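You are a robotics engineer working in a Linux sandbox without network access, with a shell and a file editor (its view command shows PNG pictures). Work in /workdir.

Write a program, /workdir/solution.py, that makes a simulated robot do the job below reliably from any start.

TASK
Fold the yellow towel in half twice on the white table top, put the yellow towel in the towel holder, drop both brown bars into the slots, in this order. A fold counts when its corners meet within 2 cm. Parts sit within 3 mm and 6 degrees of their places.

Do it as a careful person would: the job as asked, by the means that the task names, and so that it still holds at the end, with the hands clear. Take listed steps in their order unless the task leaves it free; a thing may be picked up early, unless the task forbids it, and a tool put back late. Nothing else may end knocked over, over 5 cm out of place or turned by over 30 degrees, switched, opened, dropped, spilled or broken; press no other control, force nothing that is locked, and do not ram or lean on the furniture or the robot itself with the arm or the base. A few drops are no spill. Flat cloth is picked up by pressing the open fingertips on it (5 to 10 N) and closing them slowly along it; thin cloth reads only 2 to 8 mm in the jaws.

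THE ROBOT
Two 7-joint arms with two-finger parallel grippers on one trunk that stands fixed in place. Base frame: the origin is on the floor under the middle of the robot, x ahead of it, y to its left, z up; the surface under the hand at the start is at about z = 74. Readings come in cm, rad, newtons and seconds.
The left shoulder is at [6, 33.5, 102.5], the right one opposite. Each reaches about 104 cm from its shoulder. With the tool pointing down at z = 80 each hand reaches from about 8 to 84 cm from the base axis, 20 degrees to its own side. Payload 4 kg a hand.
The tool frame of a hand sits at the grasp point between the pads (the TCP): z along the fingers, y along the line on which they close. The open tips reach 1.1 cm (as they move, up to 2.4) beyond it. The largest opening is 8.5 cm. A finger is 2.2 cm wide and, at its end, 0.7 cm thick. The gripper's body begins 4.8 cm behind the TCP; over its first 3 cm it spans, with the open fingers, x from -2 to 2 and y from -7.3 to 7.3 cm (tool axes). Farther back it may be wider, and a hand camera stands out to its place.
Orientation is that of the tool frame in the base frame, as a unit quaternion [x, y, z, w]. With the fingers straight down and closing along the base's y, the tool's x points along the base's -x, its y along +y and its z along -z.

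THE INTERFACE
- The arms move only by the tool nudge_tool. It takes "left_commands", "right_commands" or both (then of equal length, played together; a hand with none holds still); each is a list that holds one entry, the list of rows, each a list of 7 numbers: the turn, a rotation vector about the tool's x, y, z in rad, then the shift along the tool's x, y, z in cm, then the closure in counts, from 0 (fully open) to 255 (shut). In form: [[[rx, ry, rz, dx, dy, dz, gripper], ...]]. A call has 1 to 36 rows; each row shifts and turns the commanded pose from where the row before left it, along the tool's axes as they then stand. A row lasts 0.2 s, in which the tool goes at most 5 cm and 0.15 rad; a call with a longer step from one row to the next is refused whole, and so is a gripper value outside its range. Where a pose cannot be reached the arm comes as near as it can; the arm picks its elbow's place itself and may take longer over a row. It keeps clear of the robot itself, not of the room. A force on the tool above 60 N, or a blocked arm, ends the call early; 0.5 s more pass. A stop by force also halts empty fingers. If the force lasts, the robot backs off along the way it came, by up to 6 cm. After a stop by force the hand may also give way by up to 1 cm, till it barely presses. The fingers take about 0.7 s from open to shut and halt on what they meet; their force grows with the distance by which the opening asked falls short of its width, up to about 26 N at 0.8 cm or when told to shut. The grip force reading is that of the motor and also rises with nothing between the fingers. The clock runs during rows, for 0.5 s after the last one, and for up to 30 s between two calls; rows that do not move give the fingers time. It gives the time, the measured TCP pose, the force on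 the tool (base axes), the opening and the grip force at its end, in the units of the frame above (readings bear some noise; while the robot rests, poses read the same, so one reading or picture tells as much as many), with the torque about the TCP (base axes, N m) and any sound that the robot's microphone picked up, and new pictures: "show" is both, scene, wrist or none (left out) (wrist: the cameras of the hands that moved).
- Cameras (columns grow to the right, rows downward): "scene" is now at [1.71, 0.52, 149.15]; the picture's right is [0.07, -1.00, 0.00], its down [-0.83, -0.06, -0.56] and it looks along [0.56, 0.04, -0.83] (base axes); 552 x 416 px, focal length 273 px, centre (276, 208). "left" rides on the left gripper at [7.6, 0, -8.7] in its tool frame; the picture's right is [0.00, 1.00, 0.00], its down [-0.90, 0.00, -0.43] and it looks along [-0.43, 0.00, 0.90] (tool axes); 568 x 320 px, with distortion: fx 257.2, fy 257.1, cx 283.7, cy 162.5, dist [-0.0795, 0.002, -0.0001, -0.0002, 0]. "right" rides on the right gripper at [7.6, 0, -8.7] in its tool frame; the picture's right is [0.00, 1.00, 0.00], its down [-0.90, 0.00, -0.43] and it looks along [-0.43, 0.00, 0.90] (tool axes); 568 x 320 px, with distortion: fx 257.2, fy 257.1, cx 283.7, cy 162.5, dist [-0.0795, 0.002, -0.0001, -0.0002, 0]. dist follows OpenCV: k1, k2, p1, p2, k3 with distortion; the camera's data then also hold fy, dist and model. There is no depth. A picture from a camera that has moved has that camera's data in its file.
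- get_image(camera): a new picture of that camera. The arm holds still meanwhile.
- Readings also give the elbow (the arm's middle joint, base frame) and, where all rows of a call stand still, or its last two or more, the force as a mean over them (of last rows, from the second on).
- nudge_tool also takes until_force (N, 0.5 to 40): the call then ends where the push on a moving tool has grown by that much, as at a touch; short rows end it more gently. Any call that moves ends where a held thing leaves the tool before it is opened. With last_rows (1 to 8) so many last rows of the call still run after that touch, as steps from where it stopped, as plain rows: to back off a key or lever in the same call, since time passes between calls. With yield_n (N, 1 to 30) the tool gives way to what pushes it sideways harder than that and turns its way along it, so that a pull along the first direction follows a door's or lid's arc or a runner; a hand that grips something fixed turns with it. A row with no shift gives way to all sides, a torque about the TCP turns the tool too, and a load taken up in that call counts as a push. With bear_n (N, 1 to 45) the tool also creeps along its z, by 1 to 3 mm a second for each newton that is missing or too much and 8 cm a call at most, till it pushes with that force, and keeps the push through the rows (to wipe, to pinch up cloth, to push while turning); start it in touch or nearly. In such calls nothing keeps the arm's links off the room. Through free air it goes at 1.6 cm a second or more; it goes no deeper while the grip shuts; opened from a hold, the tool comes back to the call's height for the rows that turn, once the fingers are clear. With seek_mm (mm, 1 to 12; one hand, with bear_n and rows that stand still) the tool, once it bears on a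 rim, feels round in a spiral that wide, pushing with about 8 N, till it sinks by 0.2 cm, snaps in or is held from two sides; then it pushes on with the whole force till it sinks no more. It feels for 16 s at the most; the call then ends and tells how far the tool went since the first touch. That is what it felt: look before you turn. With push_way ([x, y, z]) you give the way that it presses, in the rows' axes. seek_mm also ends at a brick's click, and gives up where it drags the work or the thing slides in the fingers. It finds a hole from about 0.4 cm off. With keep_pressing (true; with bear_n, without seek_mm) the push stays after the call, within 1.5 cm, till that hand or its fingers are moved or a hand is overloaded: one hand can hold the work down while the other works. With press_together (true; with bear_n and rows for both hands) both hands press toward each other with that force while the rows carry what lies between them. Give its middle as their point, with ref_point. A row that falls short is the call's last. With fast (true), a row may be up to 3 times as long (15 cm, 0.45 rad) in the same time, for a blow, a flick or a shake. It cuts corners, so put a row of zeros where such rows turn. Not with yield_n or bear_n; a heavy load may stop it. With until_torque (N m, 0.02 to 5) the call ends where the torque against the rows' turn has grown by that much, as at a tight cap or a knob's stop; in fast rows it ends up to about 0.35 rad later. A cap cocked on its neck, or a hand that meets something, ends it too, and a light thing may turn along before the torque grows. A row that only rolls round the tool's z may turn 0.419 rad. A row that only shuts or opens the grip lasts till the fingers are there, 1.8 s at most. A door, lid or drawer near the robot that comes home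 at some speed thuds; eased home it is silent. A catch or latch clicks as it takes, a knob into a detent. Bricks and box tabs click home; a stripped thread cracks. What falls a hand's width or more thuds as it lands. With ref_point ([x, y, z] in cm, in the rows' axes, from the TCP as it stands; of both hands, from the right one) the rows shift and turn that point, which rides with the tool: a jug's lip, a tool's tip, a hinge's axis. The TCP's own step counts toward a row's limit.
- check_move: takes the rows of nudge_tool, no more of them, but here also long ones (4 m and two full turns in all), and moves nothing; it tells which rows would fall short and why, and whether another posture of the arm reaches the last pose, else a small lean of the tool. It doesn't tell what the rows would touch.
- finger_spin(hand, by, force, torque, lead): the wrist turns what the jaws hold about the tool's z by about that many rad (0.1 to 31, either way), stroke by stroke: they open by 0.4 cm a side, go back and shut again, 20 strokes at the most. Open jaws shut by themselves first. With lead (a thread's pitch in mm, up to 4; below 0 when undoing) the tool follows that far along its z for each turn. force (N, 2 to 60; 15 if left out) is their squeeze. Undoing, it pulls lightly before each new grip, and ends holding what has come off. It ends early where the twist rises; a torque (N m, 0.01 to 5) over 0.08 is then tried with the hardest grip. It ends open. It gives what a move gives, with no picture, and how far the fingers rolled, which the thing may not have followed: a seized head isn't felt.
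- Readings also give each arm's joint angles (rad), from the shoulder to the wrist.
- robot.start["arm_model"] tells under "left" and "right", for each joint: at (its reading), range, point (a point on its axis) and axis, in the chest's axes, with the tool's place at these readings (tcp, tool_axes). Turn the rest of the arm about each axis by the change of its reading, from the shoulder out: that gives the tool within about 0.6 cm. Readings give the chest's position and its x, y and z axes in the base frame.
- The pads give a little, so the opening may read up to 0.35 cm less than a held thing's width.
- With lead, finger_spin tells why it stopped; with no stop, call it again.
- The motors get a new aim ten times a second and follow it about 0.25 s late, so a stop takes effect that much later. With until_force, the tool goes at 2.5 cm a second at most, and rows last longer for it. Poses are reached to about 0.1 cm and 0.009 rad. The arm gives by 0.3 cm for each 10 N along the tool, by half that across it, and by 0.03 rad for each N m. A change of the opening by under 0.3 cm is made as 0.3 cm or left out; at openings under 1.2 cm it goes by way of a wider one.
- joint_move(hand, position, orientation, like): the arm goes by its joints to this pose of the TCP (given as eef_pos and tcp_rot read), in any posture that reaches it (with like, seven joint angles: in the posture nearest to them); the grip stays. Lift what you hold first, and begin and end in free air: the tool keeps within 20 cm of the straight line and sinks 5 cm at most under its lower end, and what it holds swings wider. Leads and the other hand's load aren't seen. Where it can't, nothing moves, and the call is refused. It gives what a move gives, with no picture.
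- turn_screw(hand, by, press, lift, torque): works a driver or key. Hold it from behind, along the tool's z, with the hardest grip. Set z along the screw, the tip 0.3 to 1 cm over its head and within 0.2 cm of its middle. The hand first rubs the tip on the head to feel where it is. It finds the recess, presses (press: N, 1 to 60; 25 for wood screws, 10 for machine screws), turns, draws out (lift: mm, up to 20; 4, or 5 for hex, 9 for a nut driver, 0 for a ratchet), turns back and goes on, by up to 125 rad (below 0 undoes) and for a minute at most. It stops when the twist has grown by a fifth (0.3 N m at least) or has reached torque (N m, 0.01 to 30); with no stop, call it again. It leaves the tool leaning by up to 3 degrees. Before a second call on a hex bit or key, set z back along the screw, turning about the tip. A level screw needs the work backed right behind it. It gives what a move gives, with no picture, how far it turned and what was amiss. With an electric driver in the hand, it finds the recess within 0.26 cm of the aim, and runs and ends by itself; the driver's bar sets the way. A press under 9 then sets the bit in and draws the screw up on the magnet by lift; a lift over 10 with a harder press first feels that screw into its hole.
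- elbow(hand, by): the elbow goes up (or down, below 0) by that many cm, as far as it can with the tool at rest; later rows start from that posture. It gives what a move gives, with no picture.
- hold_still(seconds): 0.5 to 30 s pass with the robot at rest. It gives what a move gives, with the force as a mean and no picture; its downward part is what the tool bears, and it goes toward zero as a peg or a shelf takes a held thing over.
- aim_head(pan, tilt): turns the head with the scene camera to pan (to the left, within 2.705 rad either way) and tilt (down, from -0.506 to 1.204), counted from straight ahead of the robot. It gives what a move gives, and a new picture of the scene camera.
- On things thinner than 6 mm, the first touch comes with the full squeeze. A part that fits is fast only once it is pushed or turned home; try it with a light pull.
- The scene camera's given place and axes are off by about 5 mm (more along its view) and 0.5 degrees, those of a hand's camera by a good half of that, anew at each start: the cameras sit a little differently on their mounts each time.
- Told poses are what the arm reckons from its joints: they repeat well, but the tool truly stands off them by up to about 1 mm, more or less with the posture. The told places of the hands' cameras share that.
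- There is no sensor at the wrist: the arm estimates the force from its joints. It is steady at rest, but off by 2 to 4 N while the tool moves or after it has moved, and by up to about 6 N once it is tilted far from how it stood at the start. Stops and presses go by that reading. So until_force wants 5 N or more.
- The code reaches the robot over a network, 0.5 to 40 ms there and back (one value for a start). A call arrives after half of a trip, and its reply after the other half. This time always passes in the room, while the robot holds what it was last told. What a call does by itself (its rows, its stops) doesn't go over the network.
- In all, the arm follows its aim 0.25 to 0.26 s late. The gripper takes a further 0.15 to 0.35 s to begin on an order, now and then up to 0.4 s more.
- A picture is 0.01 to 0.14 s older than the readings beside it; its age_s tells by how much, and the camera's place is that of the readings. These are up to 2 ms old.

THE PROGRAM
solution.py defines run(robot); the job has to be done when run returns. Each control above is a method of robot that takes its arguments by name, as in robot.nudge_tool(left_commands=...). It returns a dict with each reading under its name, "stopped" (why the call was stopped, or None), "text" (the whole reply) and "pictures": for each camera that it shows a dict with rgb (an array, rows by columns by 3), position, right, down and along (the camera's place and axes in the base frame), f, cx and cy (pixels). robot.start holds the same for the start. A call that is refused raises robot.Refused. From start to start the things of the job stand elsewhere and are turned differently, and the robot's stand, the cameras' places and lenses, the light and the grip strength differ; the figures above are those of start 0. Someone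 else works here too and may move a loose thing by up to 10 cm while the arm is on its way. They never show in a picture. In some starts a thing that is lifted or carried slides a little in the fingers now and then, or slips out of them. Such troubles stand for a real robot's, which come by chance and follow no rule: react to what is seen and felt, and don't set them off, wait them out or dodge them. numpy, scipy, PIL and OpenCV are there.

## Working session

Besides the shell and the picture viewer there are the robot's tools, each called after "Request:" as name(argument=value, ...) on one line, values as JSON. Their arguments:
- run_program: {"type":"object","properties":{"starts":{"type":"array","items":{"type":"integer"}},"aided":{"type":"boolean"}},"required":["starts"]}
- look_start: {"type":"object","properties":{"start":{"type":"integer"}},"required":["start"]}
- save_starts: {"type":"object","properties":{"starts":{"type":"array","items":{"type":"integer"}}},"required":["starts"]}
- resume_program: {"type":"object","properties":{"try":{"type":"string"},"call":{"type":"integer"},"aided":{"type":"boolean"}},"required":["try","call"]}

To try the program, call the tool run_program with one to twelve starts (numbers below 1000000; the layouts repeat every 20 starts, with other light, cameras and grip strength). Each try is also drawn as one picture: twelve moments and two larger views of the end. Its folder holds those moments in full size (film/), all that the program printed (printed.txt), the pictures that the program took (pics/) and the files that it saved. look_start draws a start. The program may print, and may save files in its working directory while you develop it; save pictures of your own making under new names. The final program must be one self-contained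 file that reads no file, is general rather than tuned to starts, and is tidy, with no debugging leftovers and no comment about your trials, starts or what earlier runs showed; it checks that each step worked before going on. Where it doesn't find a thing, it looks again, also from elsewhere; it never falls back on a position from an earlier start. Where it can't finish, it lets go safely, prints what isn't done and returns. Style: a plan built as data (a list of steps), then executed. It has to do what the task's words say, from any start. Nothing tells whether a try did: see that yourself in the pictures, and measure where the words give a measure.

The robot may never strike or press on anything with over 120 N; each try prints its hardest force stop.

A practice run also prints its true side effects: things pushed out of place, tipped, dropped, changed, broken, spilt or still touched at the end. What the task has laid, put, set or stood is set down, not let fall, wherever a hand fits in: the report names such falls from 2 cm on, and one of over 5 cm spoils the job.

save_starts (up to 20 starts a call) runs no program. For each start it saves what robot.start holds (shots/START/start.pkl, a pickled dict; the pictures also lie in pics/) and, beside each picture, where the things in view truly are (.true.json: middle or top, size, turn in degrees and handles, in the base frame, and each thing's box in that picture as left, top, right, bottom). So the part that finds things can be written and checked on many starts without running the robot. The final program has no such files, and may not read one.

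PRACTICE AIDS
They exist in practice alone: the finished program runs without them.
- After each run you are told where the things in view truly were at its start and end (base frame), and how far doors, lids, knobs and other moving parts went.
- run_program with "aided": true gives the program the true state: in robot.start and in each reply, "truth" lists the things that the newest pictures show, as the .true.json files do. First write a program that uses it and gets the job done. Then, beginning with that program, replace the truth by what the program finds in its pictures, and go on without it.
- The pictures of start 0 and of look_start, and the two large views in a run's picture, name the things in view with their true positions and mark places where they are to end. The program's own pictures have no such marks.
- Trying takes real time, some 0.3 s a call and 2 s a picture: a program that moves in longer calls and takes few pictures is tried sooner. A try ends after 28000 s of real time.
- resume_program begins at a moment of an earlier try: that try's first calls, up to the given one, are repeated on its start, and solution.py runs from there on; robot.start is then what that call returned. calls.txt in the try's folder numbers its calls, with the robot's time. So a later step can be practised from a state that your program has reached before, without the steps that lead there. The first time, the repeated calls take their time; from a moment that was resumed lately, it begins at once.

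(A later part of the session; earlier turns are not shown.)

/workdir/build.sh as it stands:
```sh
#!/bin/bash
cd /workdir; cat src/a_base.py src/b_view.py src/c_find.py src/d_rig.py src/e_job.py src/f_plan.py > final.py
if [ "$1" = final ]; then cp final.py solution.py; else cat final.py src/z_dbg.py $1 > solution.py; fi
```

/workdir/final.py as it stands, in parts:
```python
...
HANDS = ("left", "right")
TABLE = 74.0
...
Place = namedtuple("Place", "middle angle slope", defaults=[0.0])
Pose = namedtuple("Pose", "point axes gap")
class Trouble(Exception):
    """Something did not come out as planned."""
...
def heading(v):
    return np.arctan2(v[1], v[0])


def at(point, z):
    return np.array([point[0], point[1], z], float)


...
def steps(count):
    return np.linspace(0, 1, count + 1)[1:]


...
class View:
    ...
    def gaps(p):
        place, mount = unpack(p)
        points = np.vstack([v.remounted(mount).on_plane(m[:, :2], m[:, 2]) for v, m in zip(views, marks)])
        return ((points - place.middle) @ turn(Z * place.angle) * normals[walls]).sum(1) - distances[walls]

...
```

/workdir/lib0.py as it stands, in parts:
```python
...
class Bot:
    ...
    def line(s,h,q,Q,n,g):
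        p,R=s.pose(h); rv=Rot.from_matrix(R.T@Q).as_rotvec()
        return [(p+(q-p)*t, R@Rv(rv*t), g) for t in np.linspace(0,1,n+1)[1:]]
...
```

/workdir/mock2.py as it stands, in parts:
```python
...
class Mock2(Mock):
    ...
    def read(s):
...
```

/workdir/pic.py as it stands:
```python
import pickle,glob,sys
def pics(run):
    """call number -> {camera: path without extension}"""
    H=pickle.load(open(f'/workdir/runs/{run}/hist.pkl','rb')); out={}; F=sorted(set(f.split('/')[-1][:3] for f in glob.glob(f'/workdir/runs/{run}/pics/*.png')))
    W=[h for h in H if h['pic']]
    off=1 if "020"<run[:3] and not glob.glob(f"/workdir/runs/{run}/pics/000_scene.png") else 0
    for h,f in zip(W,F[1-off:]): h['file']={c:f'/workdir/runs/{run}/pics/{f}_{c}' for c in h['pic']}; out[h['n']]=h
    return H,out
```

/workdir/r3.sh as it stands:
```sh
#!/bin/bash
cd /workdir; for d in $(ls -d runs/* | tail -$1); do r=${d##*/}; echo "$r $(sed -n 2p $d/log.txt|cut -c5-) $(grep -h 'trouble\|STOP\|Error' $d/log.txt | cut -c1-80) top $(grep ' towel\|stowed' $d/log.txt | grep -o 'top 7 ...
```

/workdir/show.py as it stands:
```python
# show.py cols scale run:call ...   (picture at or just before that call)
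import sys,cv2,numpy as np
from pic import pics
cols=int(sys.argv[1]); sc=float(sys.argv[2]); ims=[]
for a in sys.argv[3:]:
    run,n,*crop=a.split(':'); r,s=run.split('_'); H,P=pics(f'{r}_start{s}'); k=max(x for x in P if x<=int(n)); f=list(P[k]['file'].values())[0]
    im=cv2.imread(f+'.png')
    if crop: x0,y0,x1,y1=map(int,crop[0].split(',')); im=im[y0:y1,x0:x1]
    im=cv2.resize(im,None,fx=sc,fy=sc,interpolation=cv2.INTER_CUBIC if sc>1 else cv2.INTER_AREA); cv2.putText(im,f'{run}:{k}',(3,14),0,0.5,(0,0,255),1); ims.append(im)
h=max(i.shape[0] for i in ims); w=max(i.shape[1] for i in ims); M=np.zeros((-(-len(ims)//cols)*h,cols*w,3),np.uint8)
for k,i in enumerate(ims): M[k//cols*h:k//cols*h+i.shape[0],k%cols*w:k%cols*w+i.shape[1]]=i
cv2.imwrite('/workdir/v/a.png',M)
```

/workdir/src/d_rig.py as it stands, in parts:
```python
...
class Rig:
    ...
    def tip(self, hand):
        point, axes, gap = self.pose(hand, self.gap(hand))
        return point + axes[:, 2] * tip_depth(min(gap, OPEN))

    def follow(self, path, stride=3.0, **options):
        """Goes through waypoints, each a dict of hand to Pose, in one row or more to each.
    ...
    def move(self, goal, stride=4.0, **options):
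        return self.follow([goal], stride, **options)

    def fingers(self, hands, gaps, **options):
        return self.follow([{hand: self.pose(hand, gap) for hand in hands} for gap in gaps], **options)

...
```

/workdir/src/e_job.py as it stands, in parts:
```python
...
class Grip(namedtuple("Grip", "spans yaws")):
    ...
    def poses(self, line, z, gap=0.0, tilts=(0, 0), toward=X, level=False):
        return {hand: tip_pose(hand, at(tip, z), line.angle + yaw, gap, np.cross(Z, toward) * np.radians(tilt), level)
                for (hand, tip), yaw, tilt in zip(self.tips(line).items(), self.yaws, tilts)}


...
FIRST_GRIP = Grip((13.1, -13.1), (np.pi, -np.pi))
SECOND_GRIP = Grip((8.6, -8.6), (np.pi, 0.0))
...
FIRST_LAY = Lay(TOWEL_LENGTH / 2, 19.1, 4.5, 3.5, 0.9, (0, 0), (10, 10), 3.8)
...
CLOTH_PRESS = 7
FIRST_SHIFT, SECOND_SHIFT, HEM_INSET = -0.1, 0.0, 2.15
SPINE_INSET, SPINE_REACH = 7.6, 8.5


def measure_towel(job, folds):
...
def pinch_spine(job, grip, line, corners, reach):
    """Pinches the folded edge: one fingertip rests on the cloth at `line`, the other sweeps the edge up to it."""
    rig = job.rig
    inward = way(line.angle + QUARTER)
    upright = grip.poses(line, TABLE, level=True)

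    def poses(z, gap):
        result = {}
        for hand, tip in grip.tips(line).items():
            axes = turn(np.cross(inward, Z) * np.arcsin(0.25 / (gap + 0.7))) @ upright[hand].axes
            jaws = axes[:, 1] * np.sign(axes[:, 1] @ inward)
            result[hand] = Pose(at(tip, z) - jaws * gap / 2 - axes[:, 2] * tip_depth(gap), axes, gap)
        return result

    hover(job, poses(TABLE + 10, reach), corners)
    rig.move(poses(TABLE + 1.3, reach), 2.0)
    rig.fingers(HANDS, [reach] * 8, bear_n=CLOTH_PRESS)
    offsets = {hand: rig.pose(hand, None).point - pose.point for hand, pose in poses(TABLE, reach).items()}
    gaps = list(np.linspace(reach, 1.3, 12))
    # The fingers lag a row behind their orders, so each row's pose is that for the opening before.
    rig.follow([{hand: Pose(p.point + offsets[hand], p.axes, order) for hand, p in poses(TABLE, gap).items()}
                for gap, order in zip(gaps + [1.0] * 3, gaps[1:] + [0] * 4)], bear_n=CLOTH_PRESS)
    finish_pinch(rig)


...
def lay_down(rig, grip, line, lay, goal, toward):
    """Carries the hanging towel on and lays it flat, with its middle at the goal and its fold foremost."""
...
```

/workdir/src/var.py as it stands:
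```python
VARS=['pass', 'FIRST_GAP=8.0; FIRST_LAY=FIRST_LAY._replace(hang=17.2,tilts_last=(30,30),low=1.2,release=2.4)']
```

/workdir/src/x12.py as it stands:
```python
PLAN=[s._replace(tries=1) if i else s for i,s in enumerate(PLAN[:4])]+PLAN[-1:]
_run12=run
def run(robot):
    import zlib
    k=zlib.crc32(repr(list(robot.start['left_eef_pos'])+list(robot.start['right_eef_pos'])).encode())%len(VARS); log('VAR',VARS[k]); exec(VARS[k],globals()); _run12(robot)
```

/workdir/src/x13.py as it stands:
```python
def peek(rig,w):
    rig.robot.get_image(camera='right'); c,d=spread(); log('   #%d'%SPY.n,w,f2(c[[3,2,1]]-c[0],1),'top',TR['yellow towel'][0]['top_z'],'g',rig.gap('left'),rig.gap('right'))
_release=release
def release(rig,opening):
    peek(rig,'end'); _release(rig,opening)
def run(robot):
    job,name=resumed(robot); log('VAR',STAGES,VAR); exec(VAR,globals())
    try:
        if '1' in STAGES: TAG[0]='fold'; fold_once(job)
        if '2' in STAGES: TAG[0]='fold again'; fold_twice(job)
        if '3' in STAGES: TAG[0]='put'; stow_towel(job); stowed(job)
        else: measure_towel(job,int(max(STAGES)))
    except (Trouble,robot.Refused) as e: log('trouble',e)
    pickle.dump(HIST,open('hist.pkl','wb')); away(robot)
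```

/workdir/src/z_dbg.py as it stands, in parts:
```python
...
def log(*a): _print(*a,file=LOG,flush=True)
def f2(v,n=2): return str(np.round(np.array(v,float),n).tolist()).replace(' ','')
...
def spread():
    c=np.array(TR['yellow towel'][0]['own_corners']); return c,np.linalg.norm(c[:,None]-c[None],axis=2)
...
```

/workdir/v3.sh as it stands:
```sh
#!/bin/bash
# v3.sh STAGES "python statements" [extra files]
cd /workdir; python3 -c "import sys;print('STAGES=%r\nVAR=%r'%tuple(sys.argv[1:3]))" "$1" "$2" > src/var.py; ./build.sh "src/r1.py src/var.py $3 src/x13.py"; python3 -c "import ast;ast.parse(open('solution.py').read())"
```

View /workdir/v/a.png

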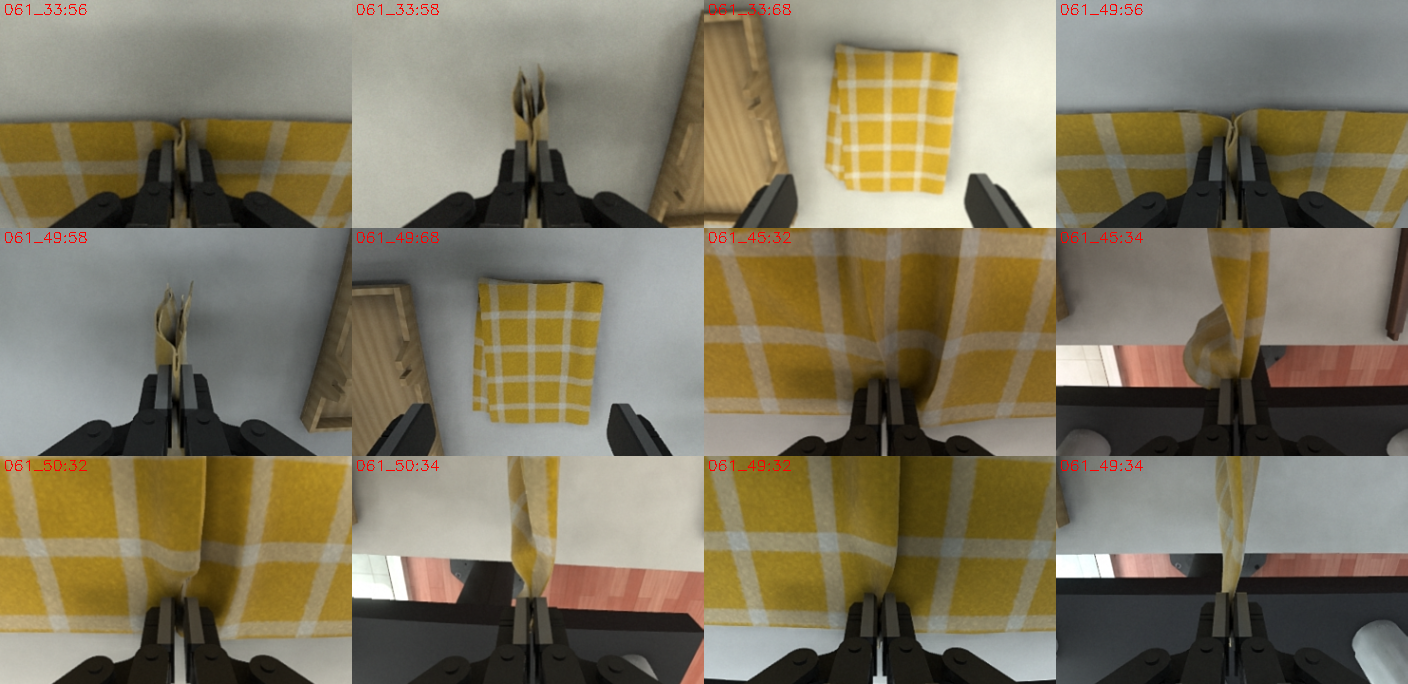

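```bash
cd /workdir && sed -n 53,58p runs/061_start49/calls.txt; sed -n 29,35p runs/061_start45/calls.txt; python3 mkres2.py 061_{33,49}:55 061_{45,50}:31 061_{33,49,32,36,38,35,39}:43 > src/r1.py && cat > src/x14.py <<'E'
def held_line(rig):
    l,r=rig.tip('left'),rig.tip('right'); return Place(at((l+r)/2,TABLE),heading(l-r))
def fold_twice(job):
    rig=job.rig; line=held_line(rig); peek(rig,'peek')
    for z in (0.6,1.2,2,3,4.5,7,11,16):
        rig.move(SECOND_GRIP.poses(line,TABLE+0.2+z),1.6); peek(rig,'peek')
        c,_=spread(); log('      peek len',f2(np.linalg.norm(c-rig.tip('right'),axis=1)[[0,3,2,1]],1))
    raise Trouble('x')
E
./v3.sh 2 "pass" src/x14.py
```

```text
53 99.3 s nudge_tool
54 109.0 s nudge_tool
55 110.7 s nudge_tool
56 110.7 s get_image
57 113.2 s nudge_tool
58 113.2 s get_image
29 49.4 s nudge_tool
30 52.5 s nudge_tool
31 54.2 s nudge_tool
32 54.2 s get_image
33 57.5 s nudge_tool
34 57.5 s get_image
35 62.8 s nudge_tool
```

Request:
resume_program(try="061_start49", call=55, aided=true)

```text
start 49: the program ran to its end; ended at 122 s after 19 calls; force stops 0; side effects: yellow towel is still touched; picture: runs/062_start49/film.png
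truly, at the start (base frame, cm): yellow towel middle [43.0, -4.9, 74.1], its own corners [[57.6, 16.0, 74.1], [28.3, 15.8, 74.1], [28.4, -25.6, 74.1], [57.7, -25.7, 74.1]], 99% lying open; white table top top [58.5, -26.5, 74.0], turned 90.0 degrees; towel holder top [44.0, 30.5, 74.8], turned 90.0 degrees; holder bar middle [38.5, -34.3, 75.0], turned -172.0 degrees; holder bar middle [43.5, -41.4, 75.0], turned -4.0 degrees; towel holder middle [44.0, 30.5, 77.0], turned -90.0 degrees; teal mailer left inner wall middle [38.5, -48.8, 74.1], turned to 0.0 degrees (shut 90.0, open 0.0); teal mailer left wall top middle [38.5, -51.7, 74.1], turned to 0.0 degrees (shut 90.0, open 0.0); teal mailer left back ear middle [46.4, -55.4, 74.1], turned to 0.0 degrees (shut 90.0, open 0.0); teal mailer left outer wall middle [38.5, -54.7, 74.1], turned to -0.0 degrees (shut 90.0, open 0.0); teal mailer left lid wing middle [54.6, -56.6, 74.1], turned to 0.0 degrees (shut 90.0, open 0.0); teal mailer left front ear middle [30.6, -55.4, 74.1], turned to -0.0 degrees (shut 90.0, open 0.0)
truly, at the end (base frame, cm): yellow towel middle [54.1, -21.6, 84.9], its own corners [[50.3, -12.0, 83.6], [49.0, -14.3, 83.2], [49.9, -14.0, 82.9], [51.7, -11.9, 81.1]], 10% lying open; white table top top [58.5, -26.5, 74.0], turned 90.0 degrees; towel holder top [44.0, 30.5, 74.8], turned 90.0 degrees; holder bar middle [38.5, -34.3, 75.0], turned -172.0 degrees; holder bar middle [43.5, -41.4, 75.0], turned -4.0 degrees; teal mailer left inner wall middle [38.5, -48.8, 74.1], turned to 0.0 degrees (shut 90.0, open 0.0); towel holder middle [44.0, 30.5, 77.0], turned -90.0 degrees; teal mailer left wall top middle [38.5, -51.7, 74.1], turned to 0.0 degrees (shut 90.0, open 0.0); teal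 mailer left back ear middle [46.4, -55.4, 74.1], turned to 0.0 degrees (shut 90.0, open 0.0); teal mailer left outer wall middle [38.5, -54.7, 74.1], turned to -0.0 degrees (shut 90.0, open 0.0); teal mailer left lid wing middle [54.6, -56.6, 74.1], turned to 0.0 degrees (shut 90.0, open 0.0)
truly, parts that move: teal mailer left inner wall turns from 90 (shut) to 0 (open) degrees: 0 at the start, 0 to 0 on the way, 0 at the end; teal mailer left wall top turns from 90 (shut) to 0 (open) degrees: 0 at the start, 0 to 0 on the way, 0 at the end; teal mailer left back ear turns from 90 (shut) to 0 (open) degrees: 0 at the start, 0 to 0 on the way, 0 at the end; teal mailer left outer wall turns from 90 (shut) to 0 (open) degrees: -0 at the start, -0 to -0 on the way, -0 at the end; teal mailer left lid wing turns from 90 (shut) to 0 (open) degrees: 0 at the start, 0 to 0 on the way, 0 at the end; teal mailer left front ear turns from 90 (shut) to 0 (open) degrees: -0 at the start, -0 to -0 on the way, -0 at the end; teal mailer front wall turns from 90 (shut) to 0 (open) degrees: 0 at the start, 0 to 0 on the way, 0 at the end; teal mailer back wall turns from 90 (shut) to 0 (open) degrees: -0 at the start, -0 to -0 on the way, -0 at the end
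```

```bash
cd /workdir && ./r3.sh 1; python3 show.py 5 2.2 062_49:{1,3,5,7,9,11,13,15,17}:215,70,355,270
```

```text
062_start49 2 pass trouble x top 
   #1 peek [[0.4,0.2,-0.1],[0.3,-23.3,-0.1],[0.1,-23.6,0.1]] top 77.2 g 0.47 0.47
   #3 peek [[0.5,0.4,-0.2],[0.6,-23.5,-0.2],[0.3,-23.8,0.0]] top 77.4 g 0.47 0.35
      peek len [12.0,12.3,11.9,12.2]
   #5 peek [[0.5,0.4,-0.2],[0.4,-23.4,-0.2],[0.1,-23.6,0.0]] top 78.3 g 0.47 0.35
      peek len [12.2,12.5,11.8,12.1]
   #7 peek [[0.5,0.7,-0.2],[0.3,-22.9,-0.2],[0.0,-23.1,0.0]] top 79.1 g 0.47 0.35
      peek len [12.0,12.7,11.7,11.9]
   #9 peek [[0.5,0.7,-0.2],[0.1,-22.2,-0.2],[-0.1,-22.4,0.0]] top 80.1 g 0.47 0.35
      peek len [11.9,12.5,11.5,11.7]
   #11 peek [[0.5,0.7,-0.2],[0.2,-20.4,-0.2],[-0.1,-20.6,0.0]] top 81.7 g 0.47 0.35
      peek len [11.6,12.2,11.3,11.4]
   #13 peek [[0.5,0.6,-0.2],[0.1,-16.1,-0.2],[-0.2,-16.4,0.0]] top 84.1 g 0.47 0.35
      peek len [11.3,11.8,10.6,10.8]
   #15 peek [[0.8,0.7,-0.1],[0.2,-6.6,0.0],[-0.1,-7.0,-0.1]] top 88.1 g 0.47 0.35
      peek len [12.0,12.2,11.6,11.9]
   #17 peek [[1.3,-0.1,-2.3],[0.7,-1.2,-0.1],[0.3,-1.5,-0.1]] top 93.0 g 0.47 0.35
      peek len [11.9,13.9,11.9,12.0]
22:57:36
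```

View /workdir/v/a.png

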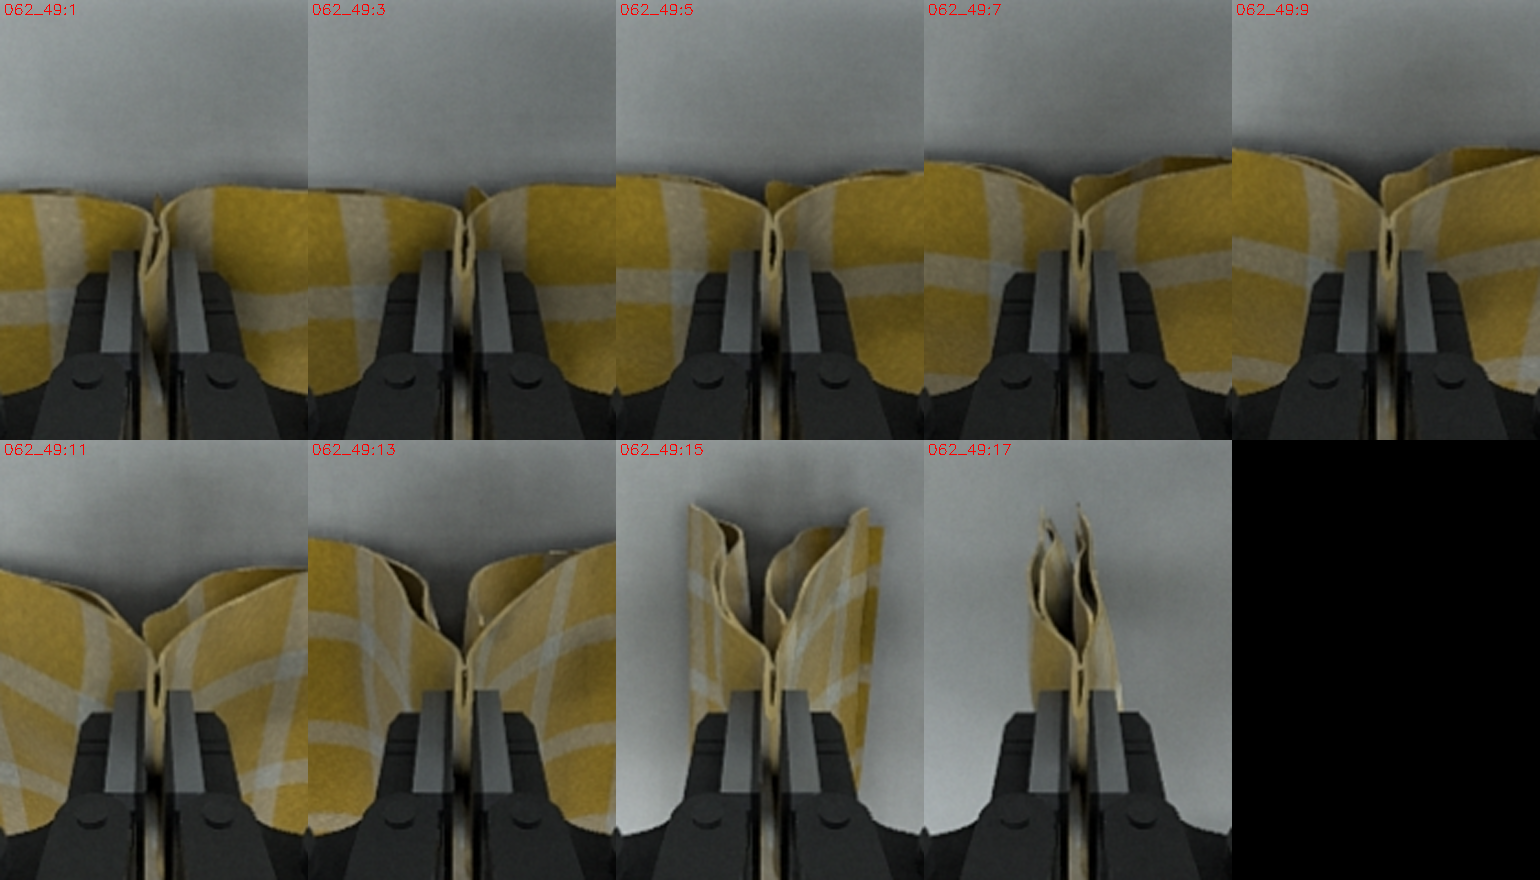

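```bash
cd /workdir && python3 mkres2.py 061_{33,49}:55 061_{45,50}:31 061_{33,49}:43 061_{32,36,38,45}:67 > src/r1.py && sed -n 67p runs/061_start32/calls.txt && python3 - <<'E'
s=open('src/e_job.py').read()
s=s.replace('''    rig.fingers(HANDS, [reach] * 8, bear_n=CLOTH_PRESS)
''','''    rig.fingers(HANDS, [reach] * 8, bear_n=SPINE_PRESS)
''')
s=s.replace('''    gaps = list(np.linspace(reach, 1.3, 12))
    # The fingers lag a row behind their orders, so each row's pose is that for the opening before.
    rig.follow([{hand: Pose(p.point + offsets[hand], p.axes, order) for hand, p in poses(TABLE, gap).items()}
                for gap, order in zip(gaps + [1.0] * 3, gaps[1:] + [0] * 4)], bear_n=CLOTH_PRESS)
''','''    gaps = list(np.linspace(reach, 1.3, SPINE_ROWS))
    # The fingers lag a row behind their orders, so each row's pose is that for the opening before.
    rig.follow([{hand: Pose(p.point + offsets[hand], p.axes, order) for hand, p in poses(TABLE, gap).items()}
                for gap, order in zip(gaps + [1.0] * 3, gaps[1:] + [0] * 4)], bear_n=SPINE_PRESS)
''')
s=s.replace("SPINE_INSET, SPINE_REACH = 7.6, 8.5\n","SPINE_INSET, SPINE_REACH = 7.6, 8.5\nSPINE_PRESS, SPINE_ROWS = 14, 33\n")
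open('src/e_job.py','w').write(s)
E
cat > src/x15.py <<'E'
def held_line(rig):
    l,r=rig.tip('left'),rig.tip('right'); return Place(at((l+r)/2,TABLE),heading(l-r))
PULL=2.0; TZ=4; TF=6
def fold_once(job):
    rig=job.rig; line=held_line(rig); grip=FIRST_GRIP; peek(rig,'peek')
    rig.move(grip.poses(line,TABLE+TZ),1.5); peek(rig,'peek')
    w=lambda d: grip._replace(spans=(grip.spans[0]+d/2,grip.spans[1]-d/2))
    F=[rig.state[h+'_force'] for h in HANDS]; log('  peek F',F)
    rig.follow([w(PULL*s).poses(line,TABLE+TZ) for s in steps(20)],until_force=TF)
    d=np.linalg.norm(rig.tip('left')-rig.tip('right'))-26.2; log('  peek pulled %.2f'%d,[rig.state[h+'_force'] for h in HANDS]); peek(rig,'peek')
    grip=w(d-0.15)
    rig.follow([grip.poses(line,TABLE+z) for z in np.linspace(TZ+2,24,9)]); peek(rig,'hang'); job.towel=job.bench
    lay_down(rig,grip,Place(at(line.middle,TABLE+24),line.angle),FIRST_LAY,job.bench,X)
E
./v3.sh 3 "pass"
```

```text
67 132.7 s hold_still
```

Request:
resume_program(try="061_start32", call=67, aided=true)

```text
start 32: the program ran to its end; ended at 200 s after 33 calls; force stops 0; side effects: none; picture: runs/063_start32/film.png
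truly, at the start (base frame, cm): yellow towel middle [55.0, 3.5, 74.1], its own corners [[69.6, 24.3, 74.1], [40.4, 24.3, 74.1], [40.4, -17.1, 74.1], [69.7, -17.4, 74.1]], 99% lying open; white table top top [68.5, -16.5, 74.0], turned 90.0 degrees; towel holder top [54.0, 40.5, 74.8], turned 90.0 degrees; holder bar middle [62.2, -23.7, 75.0], turned 174.0 degrees; holder bar middle [50.9, -30.8, 75.0], turned 169.0 degrees; teal mailer left inner wall middle [48.5, -38.8, 74.1], turned to 0.0 degrees (shut 90.0, open 0.0); teal mailer left wall top middle [48.5, -41.7, 74.1], turned to 0.0 degrees (shut 90.0, open 0.0); towel holder middle [54.0, 40.5, 77.0], turned -90.0 degrees; teal mailer left outer wall middle [48.5, -44.7, 74.1], turned to -0.0 degrees (shut 90.0, open 0.0); teal mailer left back ear middle [56.4, -45.4, 74.1], turned to 0.0 degrees (shut 90.0, open 0.0); teal mailer left front ear middle [40.6, -45.4, 74.1], turned to -0.0 degrees (shut 90.0, open 0.0); teal mailer left lid wing middle [64.6, -46.6, 74.1], turned to 0.0 degrees (shut 90.0, open 0.0)
truly, at the end (base frame, cm): yellow towel middle [53.7, 40.7, 75.3], its own corners [[43.3, 46.5, 75.4], [44.0, 47.4, 74.9], [44.3, 48.0, 75.0], [44.0, 48.1, 75.3]], 26% lying open; towel holder top [54.0, 40.5, 74.8], turned 90.0 degrees; towel holder middle [54.0, 40.5, 77.0], turned -90.0 degrees
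truly, parts that move: teal mailer left inner wall turns from 90 (shut) to 0 (open) degrees: 0 at the start, 0 to 0 on the way, 0 at the end; teal mailer left wall top turns from 90 (shut) to 0 (open) degrees: 0 at the start, 0 to 0 on the way, 0 at the end; teal mailer left outer wall turns from 90 (shut) to 0 (open) degrees: -0 at the start, -0 to -0 on the way, -0 at the end; teal mailer left back ear turns from 90 (shut) to 0 (open) degrees: 0 at the start, 0 to 0 on the way, 0 at the end; teal mailer left front ear turns from 90 (shut) to 0 (open) degrees: -0 at the start, -0 to -0 on the way, -0 at the end; teal mailer left lid wing turns from 90 (shut) to 0 (open) degrees: 0 at the start, 0 to 0 on the way, 0 at the end; teal mailer front wall turns from 90 (shut) to 0 (open) degrees: 0 at the start, 0 to 0 on the way, 0 at the end; teal mailer right front ear turns from 90 (shut) to 0 (open) degrees: -0 at the start, -0 to -0 on the way, -0 at the end
```

Request:
resume_program(try="061_start38", call=67, aided=true)

```text
start 38: the program ran to its end; ended at 205 s after 33 calls; force stops 0; side effects: none; picture: runs/064_start38/film.png
truly, at the start (base frame, cm): yellow towel middle [38.2, 4.9, 74.1], its own corners [[54.9, 24.1, 74.1], [25.8, 27.1, 74.1], [21.5, -14.0, 74.1], [50.6, -17.4, 74.1]], 100% lying open; white table top top [53.5, -16.5, 74.0], turned 90.0 degrees; towel holder top [39.0, 40.5, 74.8], turned 90.0 degrees; holder bar middle [48.7, -23.0, 75.0], turned 176.0 degrees; holder bar middle [47.7, -30.1, 75.0], turned -177.0 degrees; towel holder middle [39.0, 40.5, 77.0], turned -90.0 degrees; teal mailer left inner wall middle [33.5, -38.8, 74.1], turned to 0.0 degrees (shut 90.0, open 0.0); teal mailer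 left lid wing middle [49.6, -46.6, 74.1], turned to 0.0 degrees (shut 90.0, open 0.0); teal mailer left back ear middle [41.4, -45.4, 74.1], turned to 0.0 degrees (shut 90.0, open 0.0); teal mailer left wall top middle [33.5, -41.8, 74.1], turned to 0.0 degrees (shut 90.0, open 0.0); teal mailer left outer wall middle [33.5, -44.7, 74.1], turned to -0.0 degrees (shut 90.0, open 0.0)
truly, at the end (base frame, cm): yellow towel middle [38.6, 40.5, 75.5], its own corners [[28.4, 46.5, 75.4], [29.0, 46.9, 74.9], [28.9, 47.7, 75.1], [29.1, 48.1, 75.3]], 25% lying open; towel holder top [39.0, 40.5, 74.8], turned 90.0 degrees; towel holder middle [39.0, 40.5, 77.0], turned -90.0 degrees; teal mailer right front ear middle [25.6, -66.6, 74.1], turned to -0.0 degrees (shut 90.0, open 0.0); teal mailer right inner wall middle [33.5, -73.2, 74.1], turned to 0.0 degrees (shut 90.0, open 0.0); teal mailer right wall top middle [33.5, -70.2, 74.1], turned to 0.0 degrees (shut 90.0, open 0.0); teal mailer right outer wall middle [33.5, -67.2, 74.1], turned to -0.0 degrees (shut 90.0, open 0.0); filter lever middle [28.6, -101.0, 74.9], turned -120.0 degrees; sesame brittle packet middle [38.5, -83.2, 75.3], turned -2.0 degrees; teal mailer middle [33.5, -56.0, 74.1], turned -90.0 degrees
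truly, parts that move: teal mailer left inner wall turns from 90 (shut) to 0 (open) degrees: 0 at the start, 0 to 0 on the way, 0 at the end; teal mailer left lid wing turns from 90 (shut) to 0 (open) degrees: 0 at the start, 0 to 0 on the way, 0 at the end; teal mailer left back ear turns from 90 (shut) to 0 (open) degrees: 0 at the start, 0 to 0 on the way, 0 at the end; teal mailer left wall top turns from 90 (shut) to 0 (open) degrees: 0 at the start, 0 to 0 on the way, 0 at the end; teal mailer left outer wall turns from 90 (shut) to 0 (open) degrees: -0 at the start, -0 to -0 on the way, -0 at the end; teal mailer back wall turns from 90 (shut) to 0 (open) degrees: -0 at the start, -0 to -0 on the way, -0 at the end; teal mailer right outer wall turns from 90 (shut) to 0 (open) degrees: -0 at the start, -0 to -0 on the way, -0 at the end; teal mailer right back ear turns from 90 (shut) to 0 (open) degrees: 0 at the start, 0 to 0 on the way, 0 at the end
```

```bash
cd /workdir && ./v3.sh 1 "pass" src/x15.py
```

```text
(no output)
```

Request:
resume_program(try="061_start45", call=31, aided=true)

```text
start 45: the program ran to its end; ended at 104 s after 23 calls; force stops 0; side effects: none; picture: runs/065_start45/film.png
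truly, at the start (base frame, cm): yellow towel middle [50.0, 3.5, 74.1], its own corners [[64.7, 24.3, 74.1], [35.4, 24.3, 74.1], [35.3, -17.1, 74.1], [64.6, -17.4, 74.1]], 99% lying open; white table top top [63.5, -16.5, 74.0], turned 90.0 degrees; towel holder top [49.0, 40.5, 74.8], turned 90.0 degrees; holder bar middle [42.3, -20.3, 75.0], turned -175.0 degrees; holder bar middle [54.1, -27.4, 75.0], turned -167.0 degrees; towel holder middle [49.0, 40.5, 77.0], turned -90.0 degrees; teal mailer left inner wall middle [43.5, -38.8, 74.1], turned to 0.0 degrees (shut 90.0, open 0.0)
truly, at the end (base frame, cm): yellow towel middle [49.9, 9.4, 74.2], its own corners [[39.0, 23.7, 74.3], [40.5, -6.2, 74.3], [41.0, -5.4, 74.1], [39.6, 24.1, 74.1]], 51% lying open; white table top top [63.5, -16.5, 74.0], turned 90.0 degrees; towel holder top [49.0, 40.5, 74.8], turned 90.0 degrees; holder bar middle [42.3, -20.3, 75.0], turned -175.0 degrees; holder bar middle [54.1, -27.4, 75.0], turned -167.0 degrees; towel holder middle [49.0, 40.5, 77.0], turned -90.0 degrees; teal mailer right front ear middle [35.6, -66.6, 74.1], turned to -0.0 degrees (shut 90.0, open 0.0); teal mailer front wall middle [35.5, -56.0, 74.1], turned to 0.0 degrees (shut 90.0, open 0.0); teal mailer right inner wall middle [43.5, -73.2, 74.1], turned to 0.0 degrees (shut 90.0, open 0.0)
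truly, parts that move: teal mailer left inner wall turns from 90 (shut) to 0 (open) degrees: 0 at the start, 0 to 0 on the way, 0 at the end; teal mailer front wall turns from 90 (shut) to 0 (open) degrees: 0 at the start, 0 to 0 on the way, 0 at the end; teal mailer right front ear turns from 90 (shut) to 0 (open) degrees: -0 at the start, -0 to -0 on the way, -0 at the end; teal mailer right outer wall turns from 90 (shut) to 0 (open) degrees: -0 at the start, -0 to -0 on the way, -0 at the end; teal mailer left front ear turns from 90 (shut) to 0 (open) degrees: -0 at the start, -0 to -0 on the way, -0 at the end; teal mailer right wall top turns from 90 (shut) to 0 (open) degrees: 0 at the start, 0 to 0 on the way, 0 at the end; teal mailer left outer wall turns from 90 (shut) to 0 (open) degrees: -0 at the start, -0 to -0 on the way, -0 at the end; teal mailer back wall turns from 90 (shut) to 0 (open) degrees: -0 at the start, -0 to -0 on the way, -0 at the end
```

Request:
resume_program(try="061_start50", call=31, aided=true)

```text
start 50: the program ran to its end; ended at 103 s after 23 calls; force stops 0; side effects: none; picture: runs/066_start50/film.png
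truly, at the start (base frame, cm): yellow towel middle [49.3, -10.2, 74.1], its own corners [[62.6, 11.5, 74.1], [33.4, 9.6, 74.1], [36.0, -31.7, 74.1], [65.3, -30.1, 74.1]], 100% lying open; white table top top [63.5, -31.5, 74.0], turned 90.0 degrees; towel holder top [49.0, 25.5, 74.8], turned 90.0 degrees; holder bar middle [46.4, -37.8, 75.0], turned -172.0 degrees; holder bar middle [46.1, -45.5, 75.0], turned -175.0 degrees; towel holder middle [49.0, 25.5, 77.0], turned -90.0 degrees; teal mailer left inner wall middle [43.5, -53.8, 74.1], turned to 0.0 degrees (shut 90.0, open 0.0); teal mailer left wall top middle [43.5, -56.7, 74.1], turned to 0.0 degrees (shut 90.0, open 0.0); teal mailer left outer wall middle [43.5, -59.7, 74.1], turned to -0.0 degrees (shut 90.0, open 0.0); teal mailer left back ear middle [51.4, -60.4, 74.1], turned to 0.0 degrees (shut 90.0, open 0.0)
truly, at the end (base frame, cm): yellow towel middle [49.7, -5.2, 74.2], its own corners [[39.2, 10.1, 74.3], [39.4, -19.8, 74.1], [41.1, -20.5, 74.1], [40.1, 9.0, 74.1]], 51% lying open; white table top top [63.5, -31.5, 74.0], turned 90.0 degrees; towel holder top [49.0, 25.5, 74.8], turned 90.0 degrees; holder bar middle [46.4, -37.8, 75.0], turned -172.0 degrees; holder bar middle [46.1, -45.5, 75.0], turned -175.0 degrees; towel holder middle [49.0, 25.5, 77.0], turned -90.0 degrees; teal mailer right front ear middle [35.6, -81.6, 74.1], turned to -0.0 degrees (shut 90.0, open 0.0); teal mailer front wall middle [35.5, -71.0, 74.1], turned to 0.0 degrees (shut 90.0, open 0.0); teal mailer right outer wall middle [43.5, -82.2, 74.1], turned to -0.0 degrees (shut 90.0, open 0.0)
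truly, parts that move: teal mailer left inner wall turns from 90 (shut) to 0 (open) degrees: 0 at the start, 0 to 0 on the way, 0 at the end; teal mailer left wall top turns from 90 (shut) to 0 (open) degrees: 0 at the start, 0 to 0 on the way, 0 at the end; teal mailer left outer wall turns from 90 (shut) to 0 (open) degrees: -0 at the start, -0 to -0 on the way, -0 at the end; teal mailer left back ear turns from 90 (shut) to 0 (open) degrees: 0 at the start, 0 to 0 on the way, 0 at the end; teal mailer left front ear turns from 90 (shut) to 0 (open) degrees: -0 at the start, -0 to -0 on the way, -0 at the end; teal mailer front wall turns from 90 (shut) to 0 (open) degrees: 0 at the start, 0 to 0 on the way, 0 at the end; teal mailer back wall turns from 90 (shut) to 0 (open) degrees: -0 at the start, -0 to -0 on the way, -0 at the end; teal mailer right front ear turns from 90 (shut) to 0 (open) degrees: -0 at the start, -0 to -0 on the way, -0 at the end
```

```bash
cd /workdir && ./r3.sh 4; grep -h "towel sides" runs/06[56]*/log.txt
```

```text
063_start32 3 pass  top 76.0 77.4 
   #14 hang [[0.6,-0.4,-1.6],[0.8,-0.6,-1.5],[0.7,-0.9,-1.5]] gaps 0.64 0.6 12.0 21.3
   #22 end [[0.7,1.5,-0.1],[0.9,1.4,-0.4],[0.6,0.8,-0.5]] top 79.7 g 0.69 0.6
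    T  in [1.7 1.9 1.5 1.5] len [7.0 5.7 6.5 7.2] g0.71/0.64 take [0.2 -0.2 -0.2 -0.4] y [1.5 1.4 0.8] x [0.7 0.9 0.6] M 1.7
064_start38 3 pass  top 76.0 77.7 
   #14 hang [[0.7,0.0,-1.7],[0.9,-0.8,-1.7],[1.2,-1.5,-1.7]] gaps 0.63 0.63 25.2 26.9
   #22 end [[0.7,1.7,-0.1],[0.6,1.3,-0.3],[0.6,0.5,-0.5]] top 79.7 g 0.63 0.59
    T  in [1.9 1.5 1.1 1.3] len [6.9 6.2 6.8 7.3] g0.84/0.63 take [0.2 -0.7 -0.6 -0.7] y [1.7 1.3 0.5] x [0.7 0.6 0.6] M 1.8
065_start45 1 pass    #4 STOP stopped in row 11 (left hand): the force on the tool changed by as mu top 75.3 
   #1 peek [[-0.8,-38.3,0.0],[-30.3,-37.3,0.0],[-30.0,0.0,0.0]] top 75.5 g 0.25 0.25
   #3 peek [[-0.2,-36.8,0.0],[-29.7,-36.4,0.0],[-29.9,-0.3,0.0]] top 78.9 g 0.25 0.25
  peek F [[-0.4, -1.0, 1.1], [2.3, 1.1, -1.5]]
  peek pulled 0.38 [[-2.6, -1.2, -0.1], [1.8, 0.4, -0.1]]
   #5 peek [[-0.2,-36.2,0.0],[-29.6,-35.7,0.0],[-29.9,0.0,0.0]] top 79.2 g 0.25 0.25
   #7 hang [[0.6,-0.5,0.1],[-28.7,-0.1,0.7],[-28.2,2.5,1.6]] top 99.2 g 0.25 0.25
   #10 end [[0.5,0.4,-0.2],[2.0,-29.1,-0.2],[1.5,-29.9,0.0]] top 76.2 g 0.25 0.25
066_start50 1 pass    #4 STOP stopped in row 18 (left hand): the force on the tool changed by as mu top 75.5 
   #1 peek [[1.6,-38.2,0.0],[-28.0,-38.9,0.0],[-29.9,-1.8,0.0]] top 75.7 g 0.25 0.47
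   #3 peek [[1.5,-36.9,0.0],[-28.0,-37.2,0.0],[-29.9,-1.9,0.0]] top 78.8 g 0.25 0.2
  peek F [[0.7, 0.6, -0.9], [-0.1, -0.1, -2.0]]
  peek pulled 1.02 [[-2.8, 0.3, 0.0], [2.8, -0.4, 0.0]]
   #5 peek [[1.1,-36.1,0.0],[-28.3,-36.4,0.0],[-29.8,-2.4,0.0]] top 79.3 g 0.25 0.2
   #7 hang [[-1.7,-0.1,0.2],[-30.9,-0.2,0.7],[-29.9,-0.6,-1.0]] top 99.5 g 0.25 0.2
   #10 end [[0.9,-1.2,-0.2],[1.9,-30.7,-0.2],[0.1,-30.0,-0.2]] top 76.0 g 0.25 0.2
23:19:40
 #18 towel sides [20.3,30.1,20.4,29.3] mid-err [-0.0,0.3] own [[0.6,0.4,-0.2],[2.0,-29.1,-0.2],[1.5,-29.9,0.0]] F1 0.7 1.0 M 30.3 top 75.3
 #18 towel sides [20.6,29.6,19.6,29.0] mid-err [-0.1,0.1] own [[0.9,-1.1,-0.2],[1.9,-30.6,-0.2],[0.2,-29.9,-0.2]] F1 1.4 1.8 M 30.7 top 75.5
```

```bash
cd /workdir && ls && wc -l src/*.py && cat build.sh b3.sh v3.sh r3.sh
```

```text
b3.sh
build.sh
camlib.py
col.py
dry.py
exp.py
f1.py
final.py
fitik.py
hist.pkl
kin.py
last.sh
lg.py
lg2.py
lg3.py
lib0.py
lib1.py
lib2.py
lib3.py
lib4.py
lib5.py
lib6.py
log.txt
mkres.py
mkres2.py
mock.py
mock2.py
mont.py
off.py
pic.py
pics
r3.sh
res.sh
res2.sh
runs
seg.py
shots
show.py
solution.py
src
start0
t1.py
t10.py
t11.py
t12.py
t13.py
t14.py
t15.py
t16.py
t17.py
t18.py
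t19.py
t2.py
t20.py
t21.py
t22.py
t23.py
t24.py
t25.py
t26.py
t3.py
t4.py
t5.py
t6.py
t7.py
t8.py
t9.py
truthlib.py
v
v3.sh
var.sh
var2.sh
    79 src/a_base.py
    78 src/b_view.py
   222 src/c_find.py
   146 src/d_rig.py
   516 src/e_job.py
   503 src/e_job_old.py
    46 src/f_plan.py
     4 src/lays.py
    11 src/r1.py
     2 src/var.py
     7 src/x1.py
    18 src/x10.py
    64 src/x11.py
     5 src/x12.py
    14 src/x13.py
     8 src/x14.py
    13 src/x15.py
    28 src/x2.py
    12 src/x3.py
    25 src/x4b.py
     6 src/x5.py
    40 src/x6.py
    81 src/x7.py
    61 src/x7_old.py
    26 src/x8.py
    10 src/x9.py
    71 src/z_dbg.py
  2096 total
#!/bin/bash
cd /workdir; cat src/a_base.py src/b_view.py src/c_find.py src/d_rig.py src/e_job.py src/f_plan.py > final.py
if [ "$1" = final ]; then cp final.py solution.py; else cat final.py src/z_dbg.py $1 > solution.py; fi
#!/bin/bash
# b3.sh "variant" "variant" ...
cd /workdir; python3 -c "import sys;print('VARS=%r'%sys.argv[1:])" "$@" > src/var.py; ./build.sh "src/var.py $X src/x12.py"; python3 mock2.py 3 2>&1 | tail -3; date +%T
#!/bin/bash
# v3.sh STAGES "python statements" [extra files]
cd /workdir; python3 -c "import sys;print('STAGES=%r\nVAR=%r'%tuple(sys.argv[1:3]))" "$1" "$2" > src/var.py; ./build.sh "src/r1.py src/var.py $3 src/x13.py"; python3 -c "import ast;ast.parse(open('solution.py').read())"
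#!/bin/bash
cd /workdir; for d in $(ls -d runs/* | tail -$1); do r=${d##*/}; echo "$r $(sed -n 2p $d/log.txt|cut -c5-) $(grep -h 'trouble\|STOP\|Error' $d/log.txt | cut -c1-80) top $(grep ' towel\|stowed' $d/log.txt | grep -o 'top 7[0-9.]*' | cut -c5- | tr '\n' ' ')"; grep -h " hang \| end \| peek" $d/log.txt | cut -c1-100; python3 t17.py ${r%%_*} | tail -n +2; done; date +%T
```

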